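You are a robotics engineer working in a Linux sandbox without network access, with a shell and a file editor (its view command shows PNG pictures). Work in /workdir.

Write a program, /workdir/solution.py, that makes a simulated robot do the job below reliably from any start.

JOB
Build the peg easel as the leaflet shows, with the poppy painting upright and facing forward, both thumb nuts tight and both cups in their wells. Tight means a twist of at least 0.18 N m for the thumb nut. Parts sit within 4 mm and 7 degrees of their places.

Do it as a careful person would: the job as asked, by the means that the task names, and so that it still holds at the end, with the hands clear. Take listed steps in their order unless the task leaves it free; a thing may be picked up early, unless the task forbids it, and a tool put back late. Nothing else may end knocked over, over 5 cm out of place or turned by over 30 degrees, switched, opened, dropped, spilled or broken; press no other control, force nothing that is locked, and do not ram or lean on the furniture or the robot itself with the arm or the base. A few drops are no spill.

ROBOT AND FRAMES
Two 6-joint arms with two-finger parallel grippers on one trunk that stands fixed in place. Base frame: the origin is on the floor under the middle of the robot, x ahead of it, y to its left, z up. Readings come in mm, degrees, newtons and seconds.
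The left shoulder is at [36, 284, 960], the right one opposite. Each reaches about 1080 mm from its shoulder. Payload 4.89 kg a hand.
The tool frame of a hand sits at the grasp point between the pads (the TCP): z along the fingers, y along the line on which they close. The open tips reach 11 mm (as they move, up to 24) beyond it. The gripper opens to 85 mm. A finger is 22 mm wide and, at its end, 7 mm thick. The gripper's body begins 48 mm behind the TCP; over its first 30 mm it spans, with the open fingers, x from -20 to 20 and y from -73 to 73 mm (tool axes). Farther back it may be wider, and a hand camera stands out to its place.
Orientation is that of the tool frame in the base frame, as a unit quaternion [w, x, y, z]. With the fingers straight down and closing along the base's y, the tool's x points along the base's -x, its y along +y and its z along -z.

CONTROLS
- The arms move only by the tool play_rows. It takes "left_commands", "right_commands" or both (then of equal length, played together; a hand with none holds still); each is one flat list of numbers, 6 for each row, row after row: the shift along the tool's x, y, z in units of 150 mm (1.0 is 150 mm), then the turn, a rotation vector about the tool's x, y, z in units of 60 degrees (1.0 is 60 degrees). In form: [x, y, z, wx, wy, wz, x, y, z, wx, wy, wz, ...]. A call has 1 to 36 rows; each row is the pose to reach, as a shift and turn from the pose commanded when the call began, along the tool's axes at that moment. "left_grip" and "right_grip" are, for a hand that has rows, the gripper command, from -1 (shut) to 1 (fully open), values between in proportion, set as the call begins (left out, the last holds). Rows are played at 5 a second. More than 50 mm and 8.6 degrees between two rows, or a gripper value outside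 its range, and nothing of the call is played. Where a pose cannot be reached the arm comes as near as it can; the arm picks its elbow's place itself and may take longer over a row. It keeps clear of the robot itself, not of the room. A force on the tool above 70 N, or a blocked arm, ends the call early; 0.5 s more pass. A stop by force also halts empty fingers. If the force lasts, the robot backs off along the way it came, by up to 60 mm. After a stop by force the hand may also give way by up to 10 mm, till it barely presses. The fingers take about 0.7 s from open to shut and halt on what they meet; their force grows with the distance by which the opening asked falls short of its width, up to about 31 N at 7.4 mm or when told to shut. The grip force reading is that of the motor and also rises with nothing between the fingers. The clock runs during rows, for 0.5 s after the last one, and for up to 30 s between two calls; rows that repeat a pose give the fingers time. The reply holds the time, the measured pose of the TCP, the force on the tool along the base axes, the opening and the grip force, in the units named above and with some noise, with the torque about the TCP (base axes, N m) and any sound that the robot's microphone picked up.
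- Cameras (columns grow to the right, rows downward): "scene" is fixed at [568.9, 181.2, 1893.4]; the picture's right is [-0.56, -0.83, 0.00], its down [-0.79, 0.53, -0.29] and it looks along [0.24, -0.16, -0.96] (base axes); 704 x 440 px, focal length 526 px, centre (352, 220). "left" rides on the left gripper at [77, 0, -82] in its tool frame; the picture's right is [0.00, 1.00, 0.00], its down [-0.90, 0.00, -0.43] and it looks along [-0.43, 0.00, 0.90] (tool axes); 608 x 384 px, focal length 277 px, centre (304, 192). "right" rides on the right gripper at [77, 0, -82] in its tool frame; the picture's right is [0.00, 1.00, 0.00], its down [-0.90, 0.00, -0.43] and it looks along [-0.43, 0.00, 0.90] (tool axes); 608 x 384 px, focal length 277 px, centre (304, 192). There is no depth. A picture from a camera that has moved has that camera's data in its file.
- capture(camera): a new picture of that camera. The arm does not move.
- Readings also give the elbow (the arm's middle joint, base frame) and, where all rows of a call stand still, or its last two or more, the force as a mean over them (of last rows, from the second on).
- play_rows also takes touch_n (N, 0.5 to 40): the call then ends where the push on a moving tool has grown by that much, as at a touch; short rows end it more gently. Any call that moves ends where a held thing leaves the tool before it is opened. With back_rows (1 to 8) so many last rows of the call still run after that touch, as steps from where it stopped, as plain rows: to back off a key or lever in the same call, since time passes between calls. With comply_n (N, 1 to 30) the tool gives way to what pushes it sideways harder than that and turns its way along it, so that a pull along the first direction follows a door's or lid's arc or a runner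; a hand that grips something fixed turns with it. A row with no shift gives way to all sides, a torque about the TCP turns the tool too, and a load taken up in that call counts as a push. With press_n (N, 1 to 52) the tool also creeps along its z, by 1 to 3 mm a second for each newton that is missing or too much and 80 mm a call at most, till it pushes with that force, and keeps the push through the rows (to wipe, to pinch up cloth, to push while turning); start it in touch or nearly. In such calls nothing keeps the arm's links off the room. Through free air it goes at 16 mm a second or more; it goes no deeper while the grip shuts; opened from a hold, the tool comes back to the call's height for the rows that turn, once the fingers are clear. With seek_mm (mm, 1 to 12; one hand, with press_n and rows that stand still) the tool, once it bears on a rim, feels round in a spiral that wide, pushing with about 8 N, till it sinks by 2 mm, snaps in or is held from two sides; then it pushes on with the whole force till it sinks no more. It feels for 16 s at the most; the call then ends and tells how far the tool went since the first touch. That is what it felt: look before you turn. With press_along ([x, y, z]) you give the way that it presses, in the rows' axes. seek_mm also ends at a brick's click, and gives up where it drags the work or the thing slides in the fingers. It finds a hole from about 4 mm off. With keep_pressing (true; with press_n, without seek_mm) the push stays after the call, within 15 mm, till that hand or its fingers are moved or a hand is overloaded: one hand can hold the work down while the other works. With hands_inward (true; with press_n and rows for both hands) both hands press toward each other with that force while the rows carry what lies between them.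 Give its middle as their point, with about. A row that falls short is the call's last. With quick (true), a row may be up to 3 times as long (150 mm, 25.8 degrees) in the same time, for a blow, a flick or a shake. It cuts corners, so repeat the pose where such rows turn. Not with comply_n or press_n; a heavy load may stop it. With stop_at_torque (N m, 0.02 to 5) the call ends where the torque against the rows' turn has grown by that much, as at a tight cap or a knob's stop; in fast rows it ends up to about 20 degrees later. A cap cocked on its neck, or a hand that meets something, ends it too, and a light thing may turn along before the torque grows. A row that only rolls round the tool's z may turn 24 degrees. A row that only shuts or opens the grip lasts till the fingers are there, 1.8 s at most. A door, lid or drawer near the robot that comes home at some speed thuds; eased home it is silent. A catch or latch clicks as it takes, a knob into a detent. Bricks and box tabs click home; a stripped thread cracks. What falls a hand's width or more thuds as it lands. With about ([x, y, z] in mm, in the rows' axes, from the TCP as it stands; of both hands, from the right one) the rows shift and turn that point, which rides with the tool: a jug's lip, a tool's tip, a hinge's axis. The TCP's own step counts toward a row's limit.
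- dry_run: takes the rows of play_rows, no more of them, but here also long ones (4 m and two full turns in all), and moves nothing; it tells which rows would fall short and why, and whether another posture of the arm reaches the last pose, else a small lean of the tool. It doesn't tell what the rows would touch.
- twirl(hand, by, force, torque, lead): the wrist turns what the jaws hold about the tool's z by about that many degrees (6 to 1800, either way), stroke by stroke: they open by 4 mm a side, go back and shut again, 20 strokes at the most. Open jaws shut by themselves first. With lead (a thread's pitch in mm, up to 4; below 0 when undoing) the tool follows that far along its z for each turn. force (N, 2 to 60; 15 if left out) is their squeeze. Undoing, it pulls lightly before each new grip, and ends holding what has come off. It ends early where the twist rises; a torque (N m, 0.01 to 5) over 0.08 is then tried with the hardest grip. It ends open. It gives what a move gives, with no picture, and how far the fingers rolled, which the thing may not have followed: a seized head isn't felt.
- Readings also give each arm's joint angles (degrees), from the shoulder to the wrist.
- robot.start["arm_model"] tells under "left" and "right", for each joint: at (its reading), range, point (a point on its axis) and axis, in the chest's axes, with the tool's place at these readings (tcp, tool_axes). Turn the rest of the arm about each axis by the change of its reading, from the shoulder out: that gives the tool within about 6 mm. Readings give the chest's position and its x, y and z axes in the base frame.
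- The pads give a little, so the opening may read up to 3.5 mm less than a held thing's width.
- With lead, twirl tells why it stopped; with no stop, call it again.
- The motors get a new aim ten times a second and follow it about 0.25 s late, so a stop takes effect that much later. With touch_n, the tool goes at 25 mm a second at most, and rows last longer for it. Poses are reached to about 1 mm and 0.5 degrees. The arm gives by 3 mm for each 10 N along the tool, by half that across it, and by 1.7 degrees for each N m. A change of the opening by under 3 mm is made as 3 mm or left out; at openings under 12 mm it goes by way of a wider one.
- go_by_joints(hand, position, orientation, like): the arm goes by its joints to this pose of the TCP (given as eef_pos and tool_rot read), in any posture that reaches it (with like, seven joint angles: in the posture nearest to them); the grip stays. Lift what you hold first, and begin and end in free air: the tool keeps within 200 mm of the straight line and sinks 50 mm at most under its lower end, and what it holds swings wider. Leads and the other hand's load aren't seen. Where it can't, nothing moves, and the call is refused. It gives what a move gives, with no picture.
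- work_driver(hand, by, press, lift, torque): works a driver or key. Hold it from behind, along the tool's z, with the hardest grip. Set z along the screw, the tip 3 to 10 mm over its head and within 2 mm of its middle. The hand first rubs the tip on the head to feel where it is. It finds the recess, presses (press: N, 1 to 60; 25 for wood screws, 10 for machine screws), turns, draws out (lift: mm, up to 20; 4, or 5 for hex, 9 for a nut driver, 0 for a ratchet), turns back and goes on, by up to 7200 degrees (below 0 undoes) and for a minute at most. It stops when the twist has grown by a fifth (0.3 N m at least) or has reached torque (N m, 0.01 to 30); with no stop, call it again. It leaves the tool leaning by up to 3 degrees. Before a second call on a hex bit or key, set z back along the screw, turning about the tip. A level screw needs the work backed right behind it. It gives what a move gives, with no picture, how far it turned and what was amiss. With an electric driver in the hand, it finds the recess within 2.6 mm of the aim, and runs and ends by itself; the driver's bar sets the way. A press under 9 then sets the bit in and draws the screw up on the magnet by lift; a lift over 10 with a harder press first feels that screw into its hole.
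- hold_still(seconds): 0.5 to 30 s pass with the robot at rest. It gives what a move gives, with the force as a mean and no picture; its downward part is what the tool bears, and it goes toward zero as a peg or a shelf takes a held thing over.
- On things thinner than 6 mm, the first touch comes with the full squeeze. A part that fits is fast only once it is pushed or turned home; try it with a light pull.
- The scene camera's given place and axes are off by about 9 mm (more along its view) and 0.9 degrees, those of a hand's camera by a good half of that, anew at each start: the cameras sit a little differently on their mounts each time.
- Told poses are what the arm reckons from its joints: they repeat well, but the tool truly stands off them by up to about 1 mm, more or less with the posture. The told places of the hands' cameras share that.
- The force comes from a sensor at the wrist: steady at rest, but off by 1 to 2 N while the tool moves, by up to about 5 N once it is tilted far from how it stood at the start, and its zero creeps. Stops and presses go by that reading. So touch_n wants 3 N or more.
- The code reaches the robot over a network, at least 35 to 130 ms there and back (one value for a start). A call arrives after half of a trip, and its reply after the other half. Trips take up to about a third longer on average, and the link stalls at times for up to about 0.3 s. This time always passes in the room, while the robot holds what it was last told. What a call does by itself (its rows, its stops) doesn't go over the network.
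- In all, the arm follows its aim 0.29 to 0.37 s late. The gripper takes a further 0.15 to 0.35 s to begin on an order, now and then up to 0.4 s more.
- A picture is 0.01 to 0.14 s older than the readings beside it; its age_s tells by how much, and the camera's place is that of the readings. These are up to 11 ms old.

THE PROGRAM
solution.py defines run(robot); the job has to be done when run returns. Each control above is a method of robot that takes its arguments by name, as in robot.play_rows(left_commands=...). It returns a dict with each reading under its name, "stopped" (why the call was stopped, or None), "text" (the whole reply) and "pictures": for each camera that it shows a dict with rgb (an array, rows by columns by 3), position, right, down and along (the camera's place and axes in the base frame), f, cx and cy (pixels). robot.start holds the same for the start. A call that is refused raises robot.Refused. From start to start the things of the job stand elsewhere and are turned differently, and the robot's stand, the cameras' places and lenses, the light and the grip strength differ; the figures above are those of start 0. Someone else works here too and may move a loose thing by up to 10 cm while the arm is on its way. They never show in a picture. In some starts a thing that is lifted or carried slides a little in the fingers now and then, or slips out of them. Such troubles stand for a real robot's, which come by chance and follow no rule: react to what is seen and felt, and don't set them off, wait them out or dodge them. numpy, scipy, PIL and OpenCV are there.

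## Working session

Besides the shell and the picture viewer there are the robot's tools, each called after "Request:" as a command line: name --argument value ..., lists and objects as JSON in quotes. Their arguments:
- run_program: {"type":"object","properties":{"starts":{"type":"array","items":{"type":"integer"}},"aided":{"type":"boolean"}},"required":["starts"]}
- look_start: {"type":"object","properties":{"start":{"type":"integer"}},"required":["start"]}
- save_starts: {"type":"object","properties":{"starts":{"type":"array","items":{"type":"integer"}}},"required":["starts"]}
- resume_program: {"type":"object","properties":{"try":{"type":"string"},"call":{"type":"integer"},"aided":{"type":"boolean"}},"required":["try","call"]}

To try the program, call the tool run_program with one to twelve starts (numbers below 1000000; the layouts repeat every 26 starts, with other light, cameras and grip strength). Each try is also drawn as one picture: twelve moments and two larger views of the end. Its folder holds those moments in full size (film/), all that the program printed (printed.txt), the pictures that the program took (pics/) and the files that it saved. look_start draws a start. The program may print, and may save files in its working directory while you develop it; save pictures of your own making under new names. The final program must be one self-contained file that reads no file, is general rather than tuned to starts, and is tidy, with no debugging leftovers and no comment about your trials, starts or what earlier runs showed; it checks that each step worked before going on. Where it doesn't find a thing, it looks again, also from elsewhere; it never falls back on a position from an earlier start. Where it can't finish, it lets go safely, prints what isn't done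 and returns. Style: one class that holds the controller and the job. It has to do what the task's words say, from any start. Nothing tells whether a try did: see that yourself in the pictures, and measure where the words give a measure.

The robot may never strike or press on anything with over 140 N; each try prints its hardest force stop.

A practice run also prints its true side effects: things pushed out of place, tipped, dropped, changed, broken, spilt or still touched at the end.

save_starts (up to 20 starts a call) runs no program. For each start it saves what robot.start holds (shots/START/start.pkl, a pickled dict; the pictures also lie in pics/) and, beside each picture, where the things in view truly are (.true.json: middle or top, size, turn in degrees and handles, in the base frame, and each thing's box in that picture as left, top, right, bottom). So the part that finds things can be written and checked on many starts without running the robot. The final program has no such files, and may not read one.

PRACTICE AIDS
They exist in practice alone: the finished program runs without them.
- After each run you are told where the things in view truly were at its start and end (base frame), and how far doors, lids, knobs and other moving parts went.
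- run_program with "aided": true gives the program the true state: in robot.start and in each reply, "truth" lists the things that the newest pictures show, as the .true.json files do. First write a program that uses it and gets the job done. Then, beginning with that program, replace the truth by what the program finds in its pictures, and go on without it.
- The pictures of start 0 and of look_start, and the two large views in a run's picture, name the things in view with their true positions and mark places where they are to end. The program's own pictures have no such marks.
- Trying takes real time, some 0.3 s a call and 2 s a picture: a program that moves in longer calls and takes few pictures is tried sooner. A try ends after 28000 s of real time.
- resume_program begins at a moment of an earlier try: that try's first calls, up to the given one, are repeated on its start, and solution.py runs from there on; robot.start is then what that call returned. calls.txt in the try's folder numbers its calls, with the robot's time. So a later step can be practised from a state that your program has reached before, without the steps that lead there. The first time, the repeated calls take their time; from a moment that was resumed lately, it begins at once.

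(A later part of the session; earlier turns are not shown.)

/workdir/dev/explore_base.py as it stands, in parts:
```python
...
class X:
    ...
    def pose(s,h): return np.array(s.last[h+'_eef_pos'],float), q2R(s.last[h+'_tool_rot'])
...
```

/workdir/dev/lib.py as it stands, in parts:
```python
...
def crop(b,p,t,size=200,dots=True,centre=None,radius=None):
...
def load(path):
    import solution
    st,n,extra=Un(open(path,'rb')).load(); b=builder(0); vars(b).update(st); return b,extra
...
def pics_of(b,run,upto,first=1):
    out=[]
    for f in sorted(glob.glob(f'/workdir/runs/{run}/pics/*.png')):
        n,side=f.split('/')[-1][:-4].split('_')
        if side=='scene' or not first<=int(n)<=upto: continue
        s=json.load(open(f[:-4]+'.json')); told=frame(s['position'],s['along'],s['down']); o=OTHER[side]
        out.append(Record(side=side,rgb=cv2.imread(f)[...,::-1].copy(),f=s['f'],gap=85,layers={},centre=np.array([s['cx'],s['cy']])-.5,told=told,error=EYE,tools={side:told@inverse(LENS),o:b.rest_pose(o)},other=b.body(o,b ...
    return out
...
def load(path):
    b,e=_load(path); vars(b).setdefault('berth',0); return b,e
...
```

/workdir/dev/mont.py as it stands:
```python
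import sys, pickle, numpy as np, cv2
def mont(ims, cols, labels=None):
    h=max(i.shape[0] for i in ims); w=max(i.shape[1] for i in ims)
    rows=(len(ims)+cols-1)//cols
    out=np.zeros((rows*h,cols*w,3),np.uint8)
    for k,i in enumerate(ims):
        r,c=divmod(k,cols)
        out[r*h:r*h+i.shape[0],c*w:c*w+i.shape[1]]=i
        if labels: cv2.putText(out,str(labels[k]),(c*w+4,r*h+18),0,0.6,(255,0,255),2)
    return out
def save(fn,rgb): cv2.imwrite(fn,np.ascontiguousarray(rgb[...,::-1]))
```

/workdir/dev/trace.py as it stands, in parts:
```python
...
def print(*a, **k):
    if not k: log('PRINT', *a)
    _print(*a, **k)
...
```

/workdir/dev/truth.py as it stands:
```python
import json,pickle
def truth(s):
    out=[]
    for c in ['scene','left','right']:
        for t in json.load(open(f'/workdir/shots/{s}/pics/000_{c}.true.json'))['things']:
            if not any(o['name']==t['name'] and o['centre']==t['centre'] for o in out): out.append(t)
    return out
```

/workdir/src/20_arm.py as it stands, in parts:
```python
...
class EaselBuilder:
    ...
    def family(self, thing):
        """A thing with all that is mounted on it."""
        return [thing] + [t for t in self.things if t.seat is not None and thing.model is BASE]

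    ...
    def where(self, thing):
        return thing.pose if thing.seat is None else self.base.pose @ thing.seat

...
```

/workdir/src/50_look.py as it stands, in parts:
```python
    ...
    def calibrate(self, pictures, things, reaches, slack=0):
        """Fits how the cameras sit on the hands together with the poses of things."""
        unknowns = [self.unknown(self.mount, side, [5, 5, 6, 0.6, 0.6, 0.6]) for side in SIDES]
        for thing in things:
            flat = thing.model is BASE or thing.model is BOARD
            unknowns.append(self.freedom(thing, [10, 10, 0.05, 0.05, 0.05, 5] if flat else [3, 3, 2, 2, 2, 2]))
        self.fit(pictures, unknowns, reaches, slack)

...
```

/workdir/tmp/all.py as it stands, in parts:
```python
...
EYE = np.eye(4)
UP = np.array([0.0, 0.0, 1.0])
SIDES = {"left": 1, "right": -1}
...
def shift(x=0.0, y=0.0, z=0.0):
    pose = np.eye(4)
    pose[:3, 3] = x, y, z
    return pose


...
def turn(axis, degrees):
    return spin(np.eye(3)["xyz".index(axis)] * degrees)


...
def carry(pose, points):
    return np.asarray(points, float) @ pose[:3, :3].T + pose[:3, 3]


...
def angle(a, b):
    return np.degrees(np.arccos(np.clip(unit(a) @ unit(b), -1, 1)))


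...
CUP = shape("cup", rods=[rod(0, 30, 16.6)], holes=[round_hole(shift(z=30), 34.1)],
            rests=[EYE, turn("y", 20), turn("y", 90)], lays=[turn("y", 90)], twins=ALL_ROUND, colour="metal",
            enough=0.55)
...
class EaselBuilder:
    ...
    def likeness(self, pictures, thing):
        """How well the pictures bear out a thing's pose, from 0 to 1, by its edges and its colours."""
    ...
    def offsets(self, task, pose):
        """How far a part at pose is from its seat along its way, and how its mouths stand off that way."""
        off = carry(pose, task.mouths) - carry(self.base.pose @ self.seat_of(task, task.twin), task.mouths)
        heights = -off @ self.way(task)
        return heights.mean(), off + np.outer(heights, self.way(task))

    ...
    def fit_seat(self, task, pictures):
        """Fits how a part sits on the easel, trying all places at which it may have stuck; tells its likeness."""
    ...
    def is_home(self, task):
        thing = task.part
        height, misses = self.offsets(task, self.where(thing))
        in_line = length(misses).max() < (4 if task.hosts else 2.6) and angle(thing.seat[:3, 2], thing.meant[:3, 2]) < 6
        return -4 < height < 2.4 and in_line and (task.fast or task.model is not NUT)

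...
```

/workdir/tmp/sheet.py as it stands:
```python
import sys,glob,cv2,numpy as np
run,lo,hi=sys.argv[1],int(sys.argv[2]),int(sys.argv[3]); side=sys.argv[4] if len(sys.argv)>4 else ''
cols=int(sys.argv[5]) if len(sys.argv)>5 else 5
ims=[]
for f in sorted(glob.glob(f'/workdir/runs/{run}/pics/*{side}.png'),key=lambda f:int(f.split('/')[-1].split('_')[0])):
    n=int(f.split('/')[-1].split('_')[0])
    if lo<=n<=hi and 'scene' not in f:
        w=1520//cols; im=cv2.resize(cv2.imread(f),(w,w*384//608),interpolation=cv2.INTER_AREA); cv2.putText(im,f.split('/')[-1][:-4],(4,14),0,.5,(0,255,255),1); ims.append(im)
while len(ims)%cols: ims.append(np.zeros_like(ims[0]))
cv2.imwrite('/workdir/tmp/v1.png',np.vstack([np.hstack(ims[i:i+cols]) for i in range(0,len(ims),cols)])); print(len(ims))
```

Request:
run_program --starts '[5012,5013,5014,5015,5016,5017,5018,5019,5020,5021,5022,5023]' --aided false

```text
start 5012: the program ran to its end; ended at 1857 s after 915 calls; force stops 0; side effects: none; picture: runs/083_start5012/film.png
truly, at the start (base frame, mm): easel base middle [817.0, 32.0, 770.0], turned -93.0 degrees; easel upright middle [813.0, 255.0, 754.0], turned -90.0 degrees; easel peg middle [775.0, 439.0, 762.0], turned 178.0 degrees; dipper cup middle [695.0, 327.0, 761.0], turned -64.0 degrees; easel upright middle [813.0, 199.0, 754.0], turned -90.0 degrees; easel peg middle [843.0, 362.0, 754.0], turned 33.0 degrees; dipper cup middle [650.0, -325.0, 759.0], turned 133.0 degrees; canvas ledge middle [810.0, -166.0, 760.0], turned 0.0 degrees; poppy field painting middle [810.0, -350.0, 811.0], turned 180.0 degrees; top canvas holder middle [855.0, -256.0, 757.0], turned 0.0 degrees; head rail middle [850.0, 315.0, 754.0], turned 0.0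 degrees; thumb nut middle [728.0, 432.0, 750.0], turned -176.0 degrees; thumb nut middle [915.0, 455.0, 747.0], turned 34.0 degrees; ledge parts board middle [810.0, -255.0, 753.0], turned -90.0 degrees; upright parts board middle [810.0, 295.0, 758.0], turned -90.0 degrees
truly, at the end (base frame, mm): easel base middle [757.0, 42.0, 770.0], turned 93.0 degrees; easel upright middle [725.0, -19.0, 892.0], turned 92.0 degrees; dipper cup middle [833.0, 90.0, 775.0], turned 13.0 degrees; easel upright middle [719.0, 100.0, 892.0], turned 92.0 degrees; dipper cup middle [837.0, 0.0, 775.0], turned 62.0 degrees; canvas ledge middle [744.0, 42.0, 838.0], turned 93.0 degrees; poppy field painting middle [735.0, 41.0, 908.0], turned 93.0 degrees; top canvas holder middle [715.0, 40.0, 973.0], turned 93.0 degrees; head rail middle [697.0, 39.0, 1002.0], turned -87.0 degrees; thumb nut middle [692.0, 98.0, 1017.0], turned -1.0 degrees; thumb nut middle [698.0, -21.0, 1017.0], turned -111.0 degrees
Setback: the upright is no longer where it was.
The easel is built.

start 5013: the program ran to its end; ended at 2187 s after 1074 calls; force stops 0; side effects: none; picture: runs/083_start5013/film.png
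truly, at the start (base frame, mm): easel base middle [900.0, 28.0, 770.0], turned -91.0 degrees; easel upright middle [870.0, 253.0, 754.0], turned -90.0 degrees; easel peg middle [976.0, 414.0, 754.0], turned -107.0 degrees; dipper cup middle [705.0, 341.0, 758.0], turned 23.0 degrees; easel upright middle [869.0, 197.0, 754.0], turned -90.0 degrees; easel peg middle [855.0, 419.0, 754.0], turned 80.0 degrees; dipper cup middle [704.0, -317.0, 759.0], turned -32.0 degrees; canvas ledge middle [859.0, -150.0, 760.0], turned 1.0 degrees; poppy field painting middle [864.0, -334.0, 811.0], turned -179.0 degrees; top canvas holder middle [907.0, -239.0, 757.0], turned 1.0 degrees; head rail middle [907.0, 312.0, 754.0], turned 0.0 degrees; thumb nut middle [917.0, 354.0, 753.0], turned -80.0 degrees; thumb nut middle [778.0, 357.0, 753.0], turned 108.0 degrees; ledge parts board middle [862.0, -239.0, 753.0], turned -89.0 degrees; upright parts board middle [867.0, 293.0, 758.0], turned -90.0 degrees
truly, at the end (base frame, mm): easel base middle [799.0, 43.0, 770.0], turned 94.0 degrees; easel upright middle [760.0, 100.0, 892.0], turned 93.0 degrees; dipper cup middle [874.0, 92.0, 775.0], turned 86.0 degrees; easel upright middle [768.0, -19.0, 892.0], turned 94.0 degrees; dipper cup middle [881.0, 4.0, 775.0], turned -104.0 degrees; canvas ledge middle [786.0, 42.0, 838.0], turned 94.0 degrees; poppy field painting middle [776.0, 43.0, 908.0], turned 94.0 degrees; top canvas holder middle [757.0, 40.0, 973.0], turned 94.0 degrees; head rail middle [738.0, 39.0, 1002.0], turned -86.0 degrees; thumb nut middle [733.0, 98.0, 1017.0], turned -127.0 degrees; thumb nut middle [741.0, -21.0, 1017.0], turned 9.0 degrees
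Setback: the base is no longer where it was.
Setback: the left arm was stopped: stopped in row 19 (left hand): the held thing left the tool; the commanded pose is now the measured one.
Not done: rail

start 5014: the program ran to its end; ended at 3064 s after 1378 calls; force stops 0; side effects: none; picture: runs/083_start5014/film.png
truly, at the start (base frame, mm): easel base middle [835.0, -72.0, 770.0], turned -93.0 degrees; easel upright middle [813.0, 155.0, 754.0], turned -90.0 degrees; easel peg middle [779.0, 334.0, 762.0], turned 174.0 degrees; dipper cup middle [652.0, 260.0, 759.0], turned 14.0 degrees; easel upright middle [813.0, 99.0, 754.0], turned -90.0 degrees; easel peg middle [905.0, 249.0, 756.0], turned -172.0 degrees; dipper cup middle [661.0, -366.0, 761.0], turned 100.0 degrees; canvas ledge middle [792.0, -260.0, 760.0], turned 3.0 degrees; poppy field painting middle [803.0, -444.0, 811.0], turned -177.0 degrees; top canvas holder middle [842.0, -347.0, 757.0], turned 3.0 degrees; head rail middle [850.0, 215.0, 754.0], turned 0.0 degrees; thumb nut middle [800.0, 264.0, 753.0], turned -52.0 degrees; thumb nut middle [854.0, 344.0, 747.0], turned 162.0 degrees; upright parts board middle [810.0, 195.0, 758.0], turned -90.0 degrees
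truly, at the end (base frame, mm): easel base middle [757.0, -64.0, 770.0], turned 80.0 degrees; easel upright middle [732.0, 1.0, 892.0], turned 80.0 degrees; dipper cup middle [841.0, -33.0, 775.0], turned 81.0 degrees; easel upright middle [712.0, -117.0, 892.0], turned 79.0 degrees; dipper cup middle [826.0, -121.0, 780.0], turned 33.0 degrees; canvas ledge middle [744.0, -61.0, 838.0], turned 80.0 degrees; poppy field painting middle [735.0, -59.0, 908.0], turned 80.0 degrees; top canvas holder middle [716.0, -57.0, 973.0], turned 80.0 degrees; head rail middle [698.0, -54.0, 1002.0], turned -100.0 degrees; thumb nut middle [687.0, -112.0, 1017.0], turned -164.0 degrees; thumb nut middle [707.0, 6.0, 1017.0], turned 7.0 degrees; ledge parts board middle [797.0, -349.0, 753.0], turned -87.0 degrees
Setback: the left arm was stopped: stopped in row 6 (left hand): the held thing left the tool; the commanded pose is now the measured one.
Setback: the fingers missed the nut.
Setback: the left arm was stopped: stopped in row 14 (left hand): the held thing left the tool; the commanded pose is now the measured one.
Setback: the fingers missed the nut.
Setback: the left arm was stopped: stopped in row 14 (left hand): the held thing left the tool; the commanded pose is now the measured one.
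Setback: the left arm was stopped: stopped in row 6 (left hand): the held thing left the tool; the commanded pose is now the measured one.
The easel is built.

start 5015: the program ran to its end; ended at 1853 s after 897 calls; force stops 0; side effects: none; picture: runs/083_start5015/film.png
truly, at the start (base frame, mm): easel base middle [882.0, 56.0, 770.0], turned -93.0 degrees; easel upright middle [813.0, 305.0, 754.0], turned -90.0 degrees; easel peg middle [797.0, 482.0, 762.0], turned -36.0 degrees; dipper cup middle [676.0, 370.0, 761.0], turned -21.0 degrees; easel upright middle [813.0, 249.0, 754.0], turned -90.0 degrees; easel peg middle [737.0, 486.0, 762.0], turned 52.0 degrees; dipper cup middle [652.0, -298.0, 759.0], turned 146.0 degrees; canvas ledge middle [810.0, -116.0, 760.0], turned 0.0 degrees; poppy field painting middle [810.0, -300.0, 811.0], turned -180.0 degrees; top canvas holder middle [841.0, -232.0, 757.0], turned 5.0 degrees; head rail middle [845.0, 346.0, 754.0], turned -1.0 degrees; thumb nut middle [889.0, 397.0, 753.0], turned -51.0 degrees; thumb nut middle [809.0, 392.0, 753.0], turned 8.0 degrees; upright parts board middle [810.0, 345.0, 758.0], turned -90.0 degrees; ledge parts board middle [810.0, -205.0, 753.0], turned -90.0 degrees
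truly, at the end (base frame, mm): easel base middle [761.0, 88.0, 770.0], turned 97.0 degrees; easel upright middle [733.0, 25.0, 892.0], turned 97.0 degrees; dipper cup middle [834.0, 143.0, 775.0], turned 31.0 degrees; easel upright middle [718.0, 144.0, 892.0], turned 97.0 degrees; dipper cup middle [844.0, 53.0, 775.0], turned 78.0 degrees; canvas ledge middle [748.0, 87.0, 838.0], turned 97.0 degrees; poppy field painting middle [739.0, 86.0, 908.0], turned 97.0 degrees; top canvas holder middle [719.0, 84.0, 973.0], turned 97.0 degrees; head rail middle [701.0, 81.0, 1002.0], turned -83.0 degrees; thumb nut middle [692.0, 140.0, 1017.0], turned 125.0 degrees; thumb nut middle [706.0, 22.0, 1017.0], turned -106.0 degrees
The easel is built.

start 5016: the program ran to its end; ended at 1737 s after 871 calls; force stops 0; side effects: none; picture: runs/083_start5016/film.png
truly, at the start (base frame, mm): easel base middle [874.0, -24.0, 770.0], turned -90.0 degrees; easel upright middle [863.0, 205.0, 754.0], turned -90.0 degrees; easel peg middle [732.0, 317.0, 754.0], turned 84.0 degrees; dipper cup middle [755.0, 270.0, 761.0], turned -90.0 degrees; easel upright middle [863.0, 149.0, 754.0], turned -90.0 degrees; easel peg middle [851.0, 301.0, 754.0], turned -122.0 degrees; dipper cup middle [746.0, -327.0, 761.0], turned -73.0 degrees; canvas ledge middle [860.0, -209.0, 760.0], turned -1.0 degrees; poppy field painting middle [856.0, -393.0, 811.0], turned 179.0 degrees; top canvas holder middle [904.0, -300.0, 757.0], turned -1.0 degrees; head rail middle [900.0, 265.0, 754.0], turned 0.0 degrees; thumb nut middle [906.0, 381.0, 750.0], turned 111.0 degrees; thumb nut middle [798.0, 390.0, 747.0], turned 82.0 degrees; upright parts board middle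 [860.0, 245.0, 758.0], turned -90.0 degrees; ledge parts board middle [859.0, -298.0, 753.0], turned -91.0 degrees
truly, at the end (base frame, mm): easel base middle [799.0, -5.0, 770.0], turned 87.0 degrees; easel upright middle [768.0, 57.0, 892.0], turned 86.0 degrees; dipper cup middle [881.0, 36.0, 775.0], turned 162.0 degrees; easel upright middle [761.0, -63.0, 892.0], turned 86.0 degrees; dipper cup middle [875.0, -55.0, 775.0], turned 43.0 degrees; canvas ledge middle [786.0, -4.0, 838.0], turned 87.0 degrees; poppy field painting middle [778.0, -4.0, 908.0], turned 87.0 degrees; top canvas holder middle [758.0, -3.0, 973.0], turned 87.0 degrees; head rail middle [740.0, -2.0, 1002.0], turned -93.0 degrees; thumb nut middle [742.0, 58.0, 1017.0], turned -91.0 degrees; thumb nut middle [735.0, -61.0, 1017.0], turned -117.0 degrees
The easel is built.

start 5017: the program ran to its end; ended at 1248 s after 585 calls; force stops 0; side effects: none; picture: runs/083_start5017/film.png
truly, at the start (base frame, mm): easel base middle [818.0, -19.0, 770.0], turned -90.0 degrees; easel upright middle [813.0, 205.0, 754.0], turned -90.0 degrees; easel peg middle [843.0, 303.0, 754.0], turned 38.0 degrees; dipper cup middle [705.0, 270.0, 761.0], turned -90.0 degrees; easel upright middle [813.0, 149.0, 754.0], turned -90.0 degrees; easel peg middle [752.0, 304.0, 754.0], turned -22.0 degrees; dipper cup middle [721.0, -333.0, 761.0], turned -97.0 degrees; canvas ledge middle [834.0, -210.0, 760.0], turned -4.0 degrees; poppy field painting middle [812.0, -395.0, 811.0], turned 177.0 degrees; top canvas holder middle [862.0, -304.0, 757.0], turned -3.0 degrees; head rail middle [850.0, 265.0, 754.0], turned 0.0 degrees; thumb nut middle [713.0, 395.0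, 747.0], turned -164.0 degrees; thumb nut middle [655.0, 321.0, 751.0], turned -98.0 degrees; upright parts board middle [810.0, 245.0, 758.0], turned -90.0 degrees
truly, at the end (base frame, mm): easel base middle [757.0, -8.0, 770.0], turned 86.0 degrees; easel upright middle [718.0, -65.0, 892.0], turned 86.0 degrees; dipper cup middle [706.0, 271.0, 761.0], turned -90.0 degrees; easel upright middle [725.0, 55.0, 892.0], turned 86.0 degrees; dipper cup middle [721.0, -333.0, 761.0], turned -97.0 degrees; canvas ledge middle [744.0, -7.0, 838.0], turned 86.0 degrees; poppy field painting middle [707.0, -496.0, 805.0], turned 135.0 degrees; top canvas holder middle [862.0, -304.0, 757.0], turned -3.0 degrees; head rail middle [851.0, 266.0, 754.0], turned 0.0 degrees; thumb nut middle [713.0, 395.0, 747.0], turned -164.0 degrees; thumb nut middle [655.0, 320.0, 750.0], turned -100.0 degrees
Setback: no clear way for the right hand.
Setback: no clear way for the right hand.
Setback: no clear way for the right hand.
Setback: no clear way for the right hand.
Setback: no clear way for the right hand.
Setback: no clear way for the right hand.
Setback: no clear way for the right hand.
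Setback: no clear way for the right hand.
Cannot go on: too many setbacks.
Not done: painting, holder, rail, nut, nut, cup, cup

start 5018: the program ran to its end; ended at 1965 s after 956 calls; force stops 0; side effects: none; picture: runs/083_start5018/film.png
truly, at the start (base frame, mm): easel base middle [813.0, -14.0, 770.0], turned 0.0 degrees; easel upright middle [863.0, 205.0, 754.0], turned -90.0 degrees; easel peg middle [776.0, 379.0, 762.0], turned 1.0 degrees; dipper cup middle [703.0, 284.0, 759.0], turned 102.0 degrees; easel upright middle [863.0, 149.0, 754.0], turned -90.0 degrees; easel peg middle [819.0, 416.0, 748.0], turned 96.0 degrees; dipper cup middle [699.0, -348.0, 759.0], turned 149.0 degrees; canvas ledge middle [861.0, -203.0, 760.0], turned -1.0 degrees; poppy field painting middle [857.0, -387.0, 811.0], turned 179.0 degrees; top canvas holder middle [904.0, -294.0, 757.0], turned -1.0 degrees; head rail middle [900.0, 265.0, 754.0], turned 0.0 degrees; thumb nut middle [947.0, 404.0, 747.0], turned 102.0 degrees; thumb nut middle [882.0, 384.0, 747.0], turned 45.0 degrees; upright parts board middle [860.0, 245.0, 758.0], turned -90.0 degrees; ledge parts board middle [859.0, -292.0, 753.0], turned -91.0 degrees
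truly, at the end (base frame, mm): easel base middle [801.0, -7.0, 770.0], turned 87.0 degrees; easel upright middle [768.0, 55.0, 892.0], turned 87.0 degrees; dipper cup middle [882.0, 34.0, 775.0], turned 176.0 degrees; easel upright middle [762.0, -65.0, 892.0], turned 87.0 degrees; dipper cup middle [877.0, -56.0, 775.0], turned 74.0 degrees; canvas ledge middle [787.0, -6.0, 838.0], turned 87.0 degrees; poppy field painting middle [778.0, -6.0, 908.0], turned 87.0 degrees; top canvas holder middle [758.0, -4.0, 973.0], turned 87.0 degrees; head rail middle [739.0, -4.0, 1002.0], turned -93.0 degrees; thumb nut middle [735.0, -63.0, 1017.0], turned -65.0 degrees; thumb nut middle [741.0, 56.0, 1017.0], turned 16.0 degrees
The easel is built.

start 5019: the program ran to its end; ended at 1936 s after 911 calls; force stops 0; side effects: none; picture: runs/083_start5019/film.png
truly, at the start (base frame, mm): easel base middle [796.0, -116.0, 770.0], turned 6.0 degrees; easel upright middle [813.0, 105.0, 754.0], turned -90.0 degrees; easel peg middle [651.0, 220.0, 749.0], turned 39.0 degrees; dipper cup middle [654.0, 153.0, 760.0], turned 104.0 degrees; easel upright middle [813.0, 49.0, 754.0], turned -90.0 degrees; easel peg middle [872.0, 261.0, 754.0], turned -94.0 degrees; dipper cup middle [658.0, -351.0, 760.0], turned -83.0 degrees; canvas ledge middle [817.0, -304.0, 760.0], turned -4.0 degrees; poppy field painting middle [805.0, -487.0, 811.0], turned 176.0 degrees; top canvas holder middle [856.0, -397.0, 757.0], turned -4.0 degrees; head rail middle [850.0, 165.0, 754.0], turned 0.0 degrees; thumb nut middle [826.0, 219.0, 753.0], turned -23.0 degrees; thumb nut middle [782.0, 289.0, 747.0], turned 50.0 degrees; upright parts board middle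 [810.0, 145.0, 758.0], turned -90.0 degrees; ledge parts board middle [812.0, -393.0, 753.0], turned -94.0 degrees
truly, at the end (base frame, mm): easel base middle [759.0, -119.0, 770.0], turned 75.0 degrees; easel upright middle [740.0, -52.0, 892.0], turned 75.0 degrees; dipper cup middle [846.0, -95.0, 775.0], turned 90.0 degrees; easel upright middle [710.0, -168.0, 892.0], turned 75.0 degrees; dipper cup middle [824.0, -182.0, 775.0], turned -153.0 degrees; canvas ledge middle [746.0, -115.0, 838.0], turned 75.0 degrees; poppy field painting middle [737.0, -113.0, 908.0], turned 75.0 degrees; top canvas holder middle [718.0, -109.0, 973.0], turned 75.0 degrees; head rail middle [701.0, -103.0, 1002.0], turned -105.0 degrees; thumb nut middle [684.0, -161.0, 1017.0], turned -158.0 degrees; thumb nut middle [714.0, -45.0, 1017.0], turned -157.0 degrees; ledge parts board middle [812.0, -393.0, 753.0], turned -94.0 degrees
The easel is built.

start 5020: the program ran to its end; ended at 1876 s after 926 calls; force stops 0; side effects: none; picture: runs/083_start5020/film.png
truly, at the start (base frame, mm): easel base middle [784.0, -111.0, 770.0], turned 88.0 degrees; easel upright middle [813.0, 105.0, 754.0], turned -90.0 degrees; easel peg middle [750.0, 224.0, 754.0], turned -59.0 degrees; dipper cup middle [679.0, 160.0, 761.0], turned -126.0 degrees; easel upright middle [813.0, 49.0, 754.0], turned -90.0 degrees; easel peg middle [846.0, 296.0, 748.0], turned 56.0 degrees; dipper cup middle [653.0, -292.0, 759.0], turned -169.0 degrees; canvas ledge middle [810.0, -316.0, 760.0], turned 0.0 degrees; poppy field painting middle [810.0, -500.0, 811.0], turned 180.0 degrees; top canvas holder middle [855.0, -406.0, 757.0], turned 0.0 degrees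; head rail middle [804.0, 176.0, 754.0], turned -178.0 degrees; thumb nut middle [902.0, 291.0, 747.0], turned 155.0 degrees; thumb nut middle [745.0, 273.0, 753.0], turned -178.0 degrees; upright parts board middle [810.0, 145.0, 758.0], turned -90.0 degrees; ledge parts board middle [810.0, -405.0, 753.0], turned -90.0 degrees
truly, at the end (base frame, mm): easel base middle [758.0, -118.0, 770.0], turned 76.0 degrees; easel upright middle [739.0, -51.0, 892.0], turned 75.0 degrees; dipper cup middle [846.0, -94.0, 775.0], turned -5.0 degrees; easel upright middle [709.0, -167.0, 892.0], turned 75.0 degrees; dipper cup middle [822.0, -181.0, 775.0], turned 115.0 degrees; canvas ledge middle [745.0, -114.0, 838.0], turned 76.0 degrees; poppy field painting middle [736.0, -113.0, 908.0], turned 76.0 degrees; top canvas holder middle [718.0, -108.0, 973.0], turned 76.0 degrees; head rail middle [700.0, -104.0, 1002.0], turned 76.0 degrees; thumb nut middle [713.0, -45.0, 1017.0], turned -51.0 degrees; thumb nut middle [684.0, -161.0, 1017.0], turned 63.0 degrees; ledge parts board middle [810.0, -405.0, 753.0], turned -90.0 degrees
The easel is built.

start 5021: the program ran to its end; ended at 2117 s after 1062 calls; force stops 0; side effects: none; picture: runs/083_start5021/film.png
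truly, at the start (base frame, mm): easel base middle [856.0, -35.0, 770.0], turned -98.0 degrees; easel upright middle [814.0, 203.0, 754.0], turned -90.0 degrees; easel peg middle [763.0, 372.0, 754.0], turned 10.0 degrees; dipper cup middle [690.0, 263.0, 761.0], turned 8.0 degrees; easel upright middle [814.0, 147.0, 754.0], turned -90.0 degrees; easel peg middle [749.0, 292.0, 754.0], turned -66.0 degrees; dipper cup middle [678.0, -322.0, 761.0], turned 93.0 degrees; canvas ledge middle [810.0, -216.0, 760.0], turned 0.0 degrees; poppy field painting middle [810.0, -400.0, 811.0], turned 180.0 degrees; top canvas holder middle [855.0, -306.0, 757.0], turned 0.0 degrees; head rail middle [867.0, 270.0, 754.0], turned 13.0 degrees; thumb nut middle [831.0, 372.0, 753.0], turned 113.0 degrees; thumb nut middle [717.0, 353.0, 753.0], turned 19.0 degrees; ledge parts board middle [810.0, -305.0, 753.0], turned -90.0 degrees; upright parts board middle [811.0, 243.0, 758.0], turned -90.0 degrees
truly, at the end (base frame, mm): easel base middle [759.0, -11.0, 770.0], turned 87.0 degrees; easel upright middle [727.0, 51.0, 892.0], turned 86.0 degrees; dipper cup middle [841.0, 30.0, 775.0], turned -100.0 degrees; easel upright middle [720.0, -69.0, 892.0], turned 86.0 degrees; dipper cup middle [835.0, -61.0, 775.0], turned 36.0 degrees; canvas ledge middle [746.0, -10.0, 838.0], turned 87.0 degrees; poppy field painting middle [737.0, -9.0, 908.0], turned 87.0 degrees; top canvas holder middle [717.0, -9.0, 973.0], turned 87.0 degrees; head rail middle [699.0, -8.0, 1002.0], turned -93.0 degrees; thumb nut middle [700.0, 52.0, 1017.0], turned 60.0 degrees; thumb nut middle [694.0, -67.0, 1017.0], turned -91.0 degrees
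Setback: the painting has left the fingers.
Setback: the fingers missed the holder.
The easel is built.

start 5022: the program ran to its end; ended at 1826 s after 911 calls; force stops 0; side effects: none; picture: runs/083_start5022/film.png
truly, at the start (base frame, mm): easel base middle [913.0, 15.0, 770.0], turned -89.0 degrees; easel upright middle [871.0, 252.0, 754.0], turned -84.0 degrees; easel peg middle [741.0, 453.0, 748.0], turned 112.0 degrees; dipper cup middle [702.0, 326.0, 759.0], turned -77.0 degrees; easel upright middle [878.0, 196.0, 754.0], turned -84.0 degrees; easel peg middle [769.0, 326.0, 754.0], turned 6.0 degrees; dipper cup middle [698.0, -335.0, 758.0], turned -55.0 degrees; canvas ledge middle [860.0, -166.0, 760.0], turned 0.0 degrees; poppy field painting middle [860.0, -350.0, 811.0], turned -180.0 degrees; top canvas holder middle [905.0, -256.0, 757.0], turned 0.0 degrees; head rail middle [919.0, 325.0, 754.0], turned 179.0 degrees; thumb nut middle [840.0, 411.0, 753.0], turned -64.0 degrees; thumb nut middle [722.0, 374.0, 753.0], turned 92.0 degrees; ledge parts board middle [860.0, -255.0, 753.0], turned -90.0 degrees; upright parts board middle [864.0, 292.0, 758.0], turned -84.0 degrees
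truly, at the end (base frame, mm): easel base middle [800.0, 30.0, 770.0], turned 92.0 degrees; easel upright middle [762.0, 89.0, 892.0], turned 92.0 degrees; dipper cup middle [876.0, 77.0, 775.0], turned -5.0 degrees; easel upright middle [767.0, -31.0, 892.0], turned 92.0 degrees; dipper cup middle [880.0, -12.0, 775.0], turned -127.0 degrees; canvas ledge middle [787.0, 30.0, 838.0], turned 92.0 degrees; poppy field painting middle [778.0, 29.0, 908.0], turned 92.0 degrees; top canvas holder middle [758.0, 28.0, 973.0], turned 92.0 degrees; head rail middle [739.0, 28.0, 1002.0], turned 92.0 degrees; thumb nut middle [740.0, -32.0, 1017.0], turned -179.0 degrees; thumb nut middle [736.0, 88.0, 1017.0], turned -70.0 degrees
Setback: the fingers met something on their way to the upright.
The easel is built.

start 5023: the program ran to its end; ended at 2115 s after 1031 calls; force stops 0; side effects: none; picture: runs/083_start5023/film.png
truly, at the start (base frame, mm): easel base middle [845.0, -72.0, 770.0], turned -92.0 degrees; easel upright middle [813.0, 155.0, 754.0], turned -90.0 degrees; easel peg middle [886.0, 337.0, 762.0], turned -130.0 degrees; dipper cup middle [736.0, 234.0, 761.0], turned 75.0 degrees; easel upright middle [813.0, 99.0, 754.0], turned -90.0 degrees; easel peg middle [658.0, 239.0, 749.0], turned -51.0 degrees; dipper cup middle [672.0, -380.0, 761.0], turned 176.0 degrees; canvas ledge middle [834.0, -258.0, 760.0], turned 6.0 degrees; poppy field painting middle [805.0, -443.0, 811.0], turned 177.0 degrees; top canvas holder middle [812.0, -365.0, 757.0], turned 14.0 degrees; head rail middle [850.0, 215.0, 754.0], turned 0.0 degrees; thumb nut middle [764.0, 343.0, 747.0], turned 46.0 degrees; thumb nut middle [694.0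, 314.0, 753.0], turned 165.0 degrees; upright parts board middle [810.0, 195.0, 758.0], turned -90.0 degrees
truly, at the end (base frame, mm): easel base middle [758.0, -59.0, 770.0], turned 81.0 degrees; easel upright middle [732.0, 5.0, 892.0], turned 81.0 degrees; dipper cup middle [842.0, -27.0, 775.0], turned -35.0 degrees; easel upright middle [713.0, -113.0, 892.0], turned 81.0 degrees; dipper cup middle [828.0, -115.0, 775.0], turned 122.0 degrees; canvas ledge middle [744.0, -57.0, 838.0], turned 81.0 degrees; poppy field painting middle [735.0, -56.0, 908.0], turned 81.0 degrees; top canvas holder middle [716.0, -53.0, 973.0], turned 81.0 degrees; head rail middle [697.0, -50.0, 1002.0], turned -99.0 degrees; thumb nut middle [705.0, 9.0, 1017.0], turned -152.0 degrees; thumb nut middle [687.0, -109.0, 1017.0], turned 56.0 degrees; ledge parts board middle [810.0, -348.0, 753.0], turned -93.0 degrees
Setback: the left arm was stopped: stopped in row 10 (left hand): the held thing left the tool; the commanded pose is now the measured one.
The easel is built.
```

```bash
cd /workdir; ls runs/083_start5014/pics | grep png | sort -n | tail -22 | tr '\n' ' '; n=$(ls runs/083_start5014/pics | grep png | sort -n | tail -20 | head -1 | cut -d_ -f1); python3 tmp/sheet.py 083_start5014 $n 99999 "" 4; sed -n 1,150p src/75_mount.py
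```

```text
1379_right.png 1380_left.png 1383_right.png 1384_left.png 1390_right.png 1391_left.png 1399_right.png 1402_right.png 1405_left.png 1407_left.png 1409_left.png 1412_left.png 1417_left.png 1423_left.png 1425_left.png 1426_right.png 1432_left.png 1433_right.png 1440_left.png 1443_left.png 1445_left.png 1447_right.png 20

    # ------------------------------------------------------------ mounting

    def fit_easel(self, pictures, part=None):
        """Fits the base, its uprights and a held or just mounted part to pictures; the first one sets the frame."""
        base = self.base
        base.pose = frame(np.r_[base.pose[:2, 3], self.table.height], UP, base.pose[:3, 1] * [1, 1, 0])
        unknowns = [self.freedom(base, [3, 3, 0.7, 0.2, 0.2, 1.5]), *self.drifts(pictures)]
        for upright in self.all_of(UPRIGHT):
            if upright.seat is not None and upright is not part:
                upright.seat = upright.meant
                unknowns.append(self.freedom(upright, [0.1, 0.1, 0.4, 0.3, 0.4, 0.3],
                                             upright.seat @ shift(z=SOCKET_DEPTH / 2)))
        if part:
            is_held = part.seat is None
            unknowns.append(self.grip_freedom(part, pictures) if is_held else self.freedom(part, [1, 1, 3, 1, 1, 1]))
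        self.fit(pictures, unknowns, (5, 3, 2, 1.5, 1.2))

    def find_easel(self, pictures):
        """Fits the easel to pictures, also where it has slid a little."""
        self.fit_easel(pictures)
        if self.agreement(pictures, self.base)[0] < 0.55:
            self.fit(pictures, [self.freedom(self.base, [8, 8, 0.1, 0.1, 0.1, 4])], (4, 3, 2), slack=14)
            self.fit_easel(pictures)

    def check_easel(self, pictures):
        share, points = self.agreement(pictures, self.base)
        if points > 40 and share < 0.55:
            raise Setback("the easel is not where it was")

    def observe(self, side, earlier=(), afresh=True):
        """Looks with both hands at the easel and at the part in the hand of side."""
        self.check_hold(side)
        thing = self.held[side]
        pictures = [self.capture(side), self.capture(OTHER[side])]
        if self.in_sight(pictures[1], self.cloud(thing), thing).mean() < 0.05:
            pictures.pop()
        pictures += earlier
        if afresh:
            self.find_easel(pictures)
            self.fit_grip(side, pictures[:1] if thing.model is CUP else pictures)
        self.fit_easel(pictures, thing)
        self.check_easel(pictures)
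        return pictures

    def watch(self, side, task, earlier=()):
        """Brings the free hand's camera to where it sees a held part meet its place; tells whether it could."""
        thing, other = self.held[side], OTHER[side]
        height = min(task.tight + 4, self.height_left(side, task))
        coming = [self.approach(task, task.twin, thing.grip, h) for h in (height, max(height - 25, 0))]
        points = np.vstack([carry(coming[0] @ thing.grip, ring(15, 8)[0] + mouth - depth * UP)
                            for mouth in task.mouths for depth in task.depths])
        eyes = [carry(self.aim[side], LENS[:3, 3])] + [picture.told[:3, 3] for picture in earlier]
        thing.pose = coming[0] @ thing.grip
        pose = self.vantage(other, points, 160 + 30 * len(task.mouths), task.slants, eyes, coming=coming)
        thing.pose = self.aim[side] @ thing.grip
        if pose is not None:
            self.travel(other, pose, gap=85)
        return pose is not None

    def way(self, task):
        return self.base.pose[:3, :3] @ task.way

    def offsets(self, task, pose):
        """How far a part at pose is from its seat along its way, and how its mouths stand off that way."""
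        off = carry(pose, task.mouths) - carry(self.base.pose @ self.seat_of(task, task.twin), task.mouths)
        heights = -off @ self.way(task)
        return heights.mean(), off + np.outer(heights, self.way(task))

    def height_left(self, side, task):
        return self.offsets(task, self.aim[side] @ self.held[side].grip)[0]

    def skew(self, side, task):
        """By how much one mouth of a held part is ahead of the other."""
        return np.ptp(carry(self.aim[side] @ self.held[side].grip, task.mouths) @ self.way(task))

    def is_inside(self, side, task):
        return self.height_left(side, task) + max(self.skew(side, task) / 2 - 1.5, 0) < task.tight - 3.5

    def run_up(self, side, task, height):
        """The joints lag a little behind their aims, so a part always arrives the way that it is to go on."""
        poses = [self.approach(task, task.twin, self.held[side].grip, height + h) for h in (8, 8, 6, 4, 2, 0)]
        self.line(side, poses[0], step=10)
        self.play(side, poses)

    def align(self, side, task):
        """Lines a held part up just short of where it fits tightly, by what the cameras show of both."""
        thing = self.held[side]
        self.watch(side, task)
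        earlier = self.observe(side)[1:]
        if task.entry > task.tight:
            self.line(side, self.approach(task, task.twin, thing.grip, task.entry + 12), step=10)
        for attempt in range(1, 6):
            self.run_up(side, task, task.tight + 4)
            if attempt == 1 and not self.watch(side, task, earlier):
                earlier = []
            self.observe(side, earlier, afresh=attempt == 1)
            misses = self.offsets(task, thing.pose)[1]
            miss = max(length(misses.mean(0)), 0.5 * length(misses).max())
            turned = apart(self.base.pose @ self.seat_of(task, task.twin), thing.pose)[1]
            if miss < task.play + 0.1 * attempt and turned < 0.7 + 0.1 * attempt:
                break

    def advance(self, side, task, height, force, step=3):
        """Moves a held part on along its way till it is height mm short of its seat or meets this force."""
        thing, free = self.held[side], self.force(side)
        aside = self.offsets(task, self.aim[side] @ thing.grip)[1].mean(0)
        goal = shift(*aside) @ self.approach(task, task.twin, thing.grip, height)
        if not self.line(side, goal, step=step, touch_n=force):
            self.ease(side, free)
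        self.check_hold(side)

    def press(self, side, task, force, **options):
        along, free = self.aim[side][:3, :3].T @ self.way(task), self.force(side)
        self.play(side, [self.aim[side]] * 4, press_n=force, press_along=along.tolist(), **options)
        self.ease(side, free)
        self.check_hold(side)

    def withdraw(self, side, task):
        """Draws a held part off the easel, the way it came."""
        height, misses = self.offsets(task, self.aim[side] @ self.held[side].grip)
        height -= self.skew(side, task) / 2
        if height < task.entry + 12 and length(misses).max() < 30:
            self.line(side, shift(*self.way(task) * (height - task.entry - 14)) @ self.aim[side], step=6)

    def dab(self, side, task):
        """Tries a small part on its place with light touches, ever farther round its aim; tells whether it went in."""
        thing = self.held[side]
        bottom = self.stop_short(task, thing.grip, thing.width) - 3
        across = frame(np.zeros(3), self.way(task), [0, 1, 0])
        for k in range(20):
            aside = shift(*carry(across @ turn("z", 137.5 * k), [0.45 * np.sqrt(k), 0, 0]))
            self.play(side, [aside @ self.approach(task, task.twin, thing.grip, task.tight + h) for h in (8, 8, 5, 3)])
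            self.line(side, aside @ self.approach(task, task.twin, thing.grip, bottom), step=1.5, touch_n=4)
            self.check_hold(side)
            if self.height_left(side, task) < task.tight - 4:
                return True
        return False

    def enter(self, side, task, feel):
        """Gets a lined-up part past its mouth, pressing or feeling round if it catches; tells whether it is in."""
        if task.model is NUT or task.model is CUP:
            return self.dab(side, task)
        inside = task.tight - 3.5
        self.advance(side, task, inside - 3, 5, step=1.5)
        self.observe(side)
        if self.height_left(side, task) > inside and task.model is not PEG:
            self.press(side, task, 8, **({"seek_mm": 3} if feel else {}))
            self.observe(side)
        return self.is_inside(side, task)
```

View /workdir/tmp/v1.png

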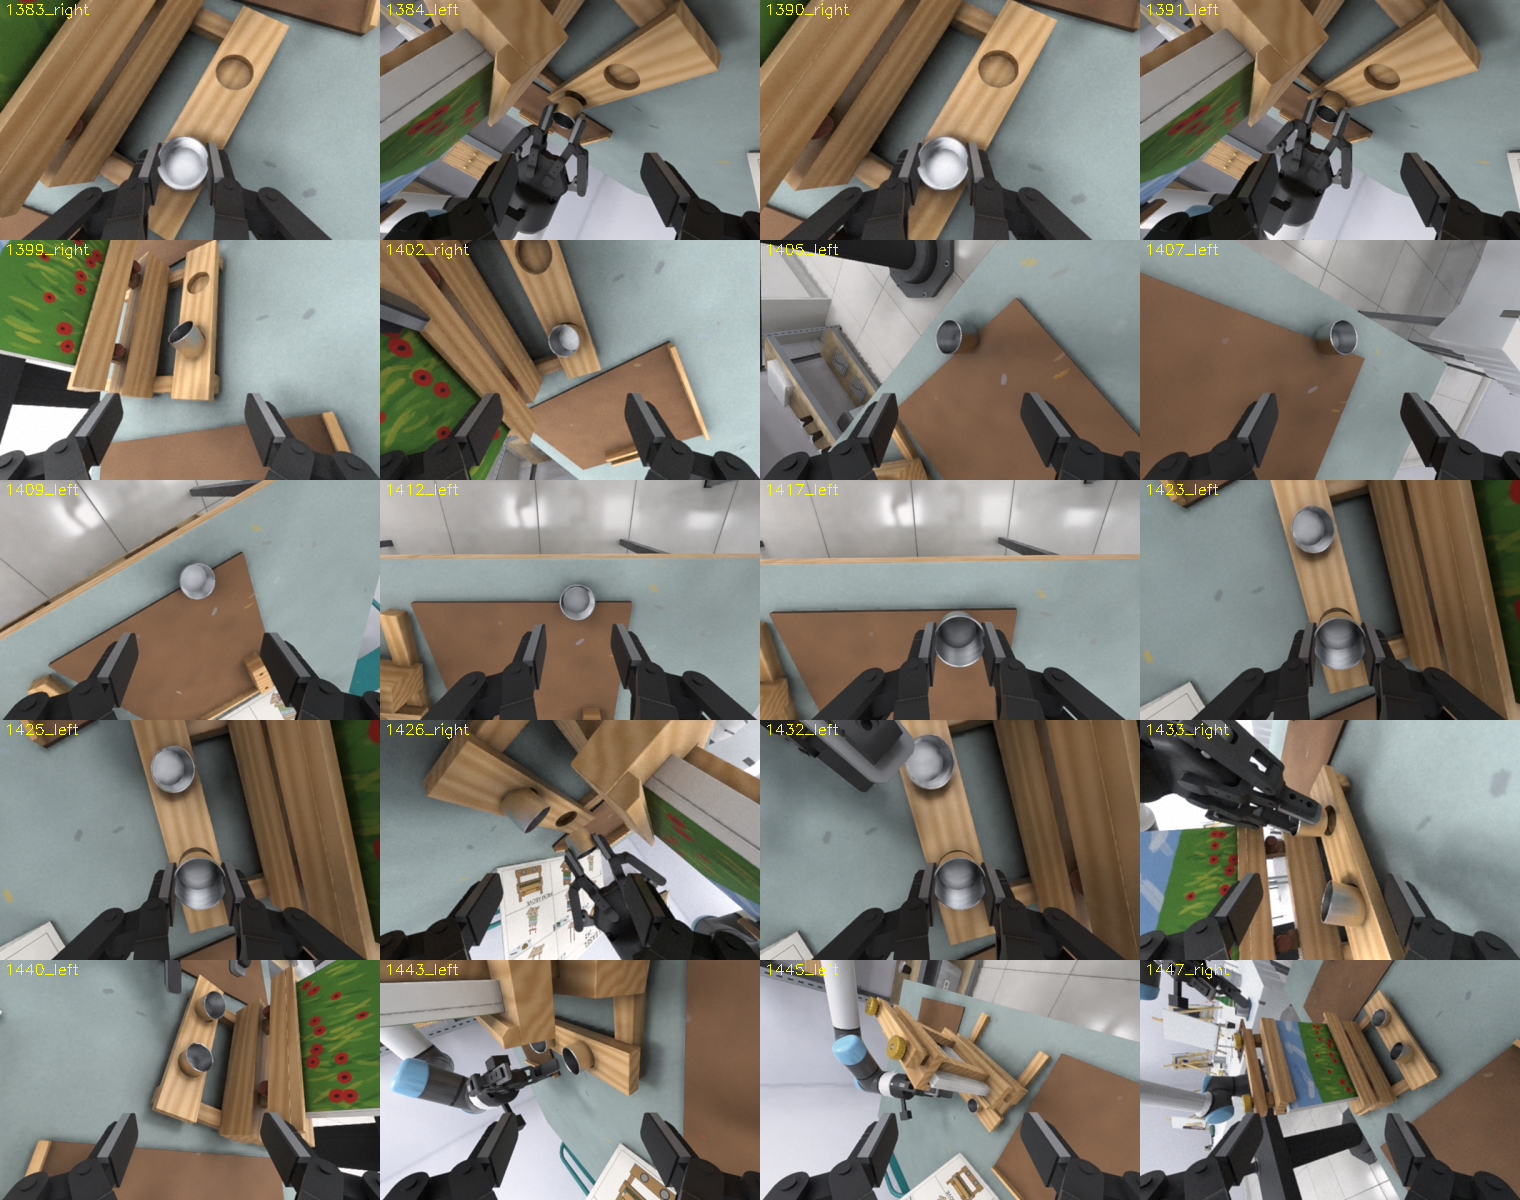

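```bash
cd /workdir; export OMP_NUM_THREADS=1 OPENBLAS_NUM_THREADS=1; cat > tmp/cup.py <<'E'
exec(open('/workdir/dev/lib.py').read())
b,_=load(sorted(glob.glob('/workdir/runs/081_start2069/c*_install.pkl'))[-1])
P=pics_of(b,'083_start5014',28)
b.trim_cameras; 
P=pics_of(b,'083_start5014',1447,1399); P=[p for p in P if p.n in (1399,1402,1423,1426,1433,1440,1447)]
b.base.pose=shift(757,-64,740)@turn('z',80)
b.mount={s:EYE for s in SIDES}; b.trim={s:EYE for s in SIDES}; b.gains={s:np.ones(3) for s in SIDES}
b.things=b.family(b.base)
b.calibrate(P,[b.base],(4,4,3,2,1.5,1.5),slack=14)
print([round(b.likeness([p],b.base),2) for p in P],b.base.pose[:3,3])
for task in b.tasks[10:]:
    print(task.done, task.part and carry(b.where(task.part),CUP.middle))
task=b.tasks[10]; cup=task.part
print(carry(b.base.pose@task.seat,CUP.middle))
out=[]
lk=b.fit_seat(task,P[:2]); print(lk,b.offsets(task,b.where(cup)),angle(cup.seat[:3,2],UP),b.is_home(task))
out=[crop(b,p,cup,300,False,radius=40) for p in P[:5]]+[crop(b,p,cup,300,True,radius=40) for p in P[:5]]
out=[o if o is not None else np.zeros((300,300,3),np.uint8) for o in out]
cv2.imwrite('/workdir/tmp/v1.png',np.vstack([np.hstack(out[:5]),np.hstack(out[5:])])[...,::-1])
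pickle.dump((b.mount,b.base.pose),open('/workdir/tmp/cup.pkl','wb'))
E
python3 tmp/cup.py; tail -n 75 runs/083_start5014/calls.txt | head -42 | tr '\n' ';'; ls runs/083_start5017/pics | grep png | sort -n | tail -42 | tr '\n' ' '
```

```text
[np.float64(0.81), np.float64(0.86), np.float64(0.63), np.float64(0.73), np.float64(0.71), np.float64(0.79), np.float64(0.7)] [757.13 -63.45 739.94]
True [ 826.48 -120.42  774.96]
False None
[ 827.03 -120.99  774.81]
0.5291658259778309 (np.float64(1.089873285798768), array([[-1.4 ,  1.34,  0.01]])) 5.1627701152214005 True
1304 2932.4 s capture;1305 2932.5 s capture;1306 2933.7 s play_rows;1307 2935.6 s play_rows;1308 2935.7 s capture;1309 2935.8 s capture;1310 2937.1 s play_rows;1311 2939.1 s play_rows;1312 2939.2 s capture;1313 2939.3 s capture;1314 2941.0 s play_rows;1315 2943.5 s play_rows;1316 2944.7 s play_rows;1317 2946.2 s play_rows;1318 2947.3 s play_rows;1319 2947.4 s capture;1320 2947.6 s capture;1321 2949.2 s play_rows;1322 2950.3 s play_rows;1323 2952.8 s play_rows;1324 2954.5 s play_rows;1325 2957.2 s play_rows;1326 2958.1 s play_rows;1327 2959.8 s play_rows;1328 2959.9 s capture;1329 2962.5 s play_rows;1330 2964.8 s play_rows;1331 2964.9 s capture;1332 2969.9 s play_rows;1333 2972.8 s play_rows;1334 2972.9 s capture;1335 2977.1 s play_rows;1336 2977.2 s capture;1337 2980.5 s play_rows;1338 2980.8 s capture;1339 2984.4 s play_rows;1340 2986.8 s play_rows;1341 2986.9 s capture;1342 2988.1 s play_rows;1343 2990.0 s play_rows;1344 2992.2 s play_rows;1345 2993.7 s play_rows;452_right.png 453_left.png 456_right.png 457_left.png 459_right.png 460_left.png 467_left.png 470_left.png 473_right.png 476_right.png 480_right.png 485_right.png 491_left.png 496_left.png 502_right.png 511_right.png 516_right.png 519_right.png 522_right.png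 526_right.png 531_right.png 534_left.png 538_left.png 545_right.png 555_right.png 558_right.png 561_right.png 564_right.png 569_right.png 574_right.png 578_left.png 584_left.png 589_right.png 600_right.png 603_right.png 607_right.png 609_right.png 613_right.png 618_right.png 621_left.png 625_left.png 632_right.png 
```

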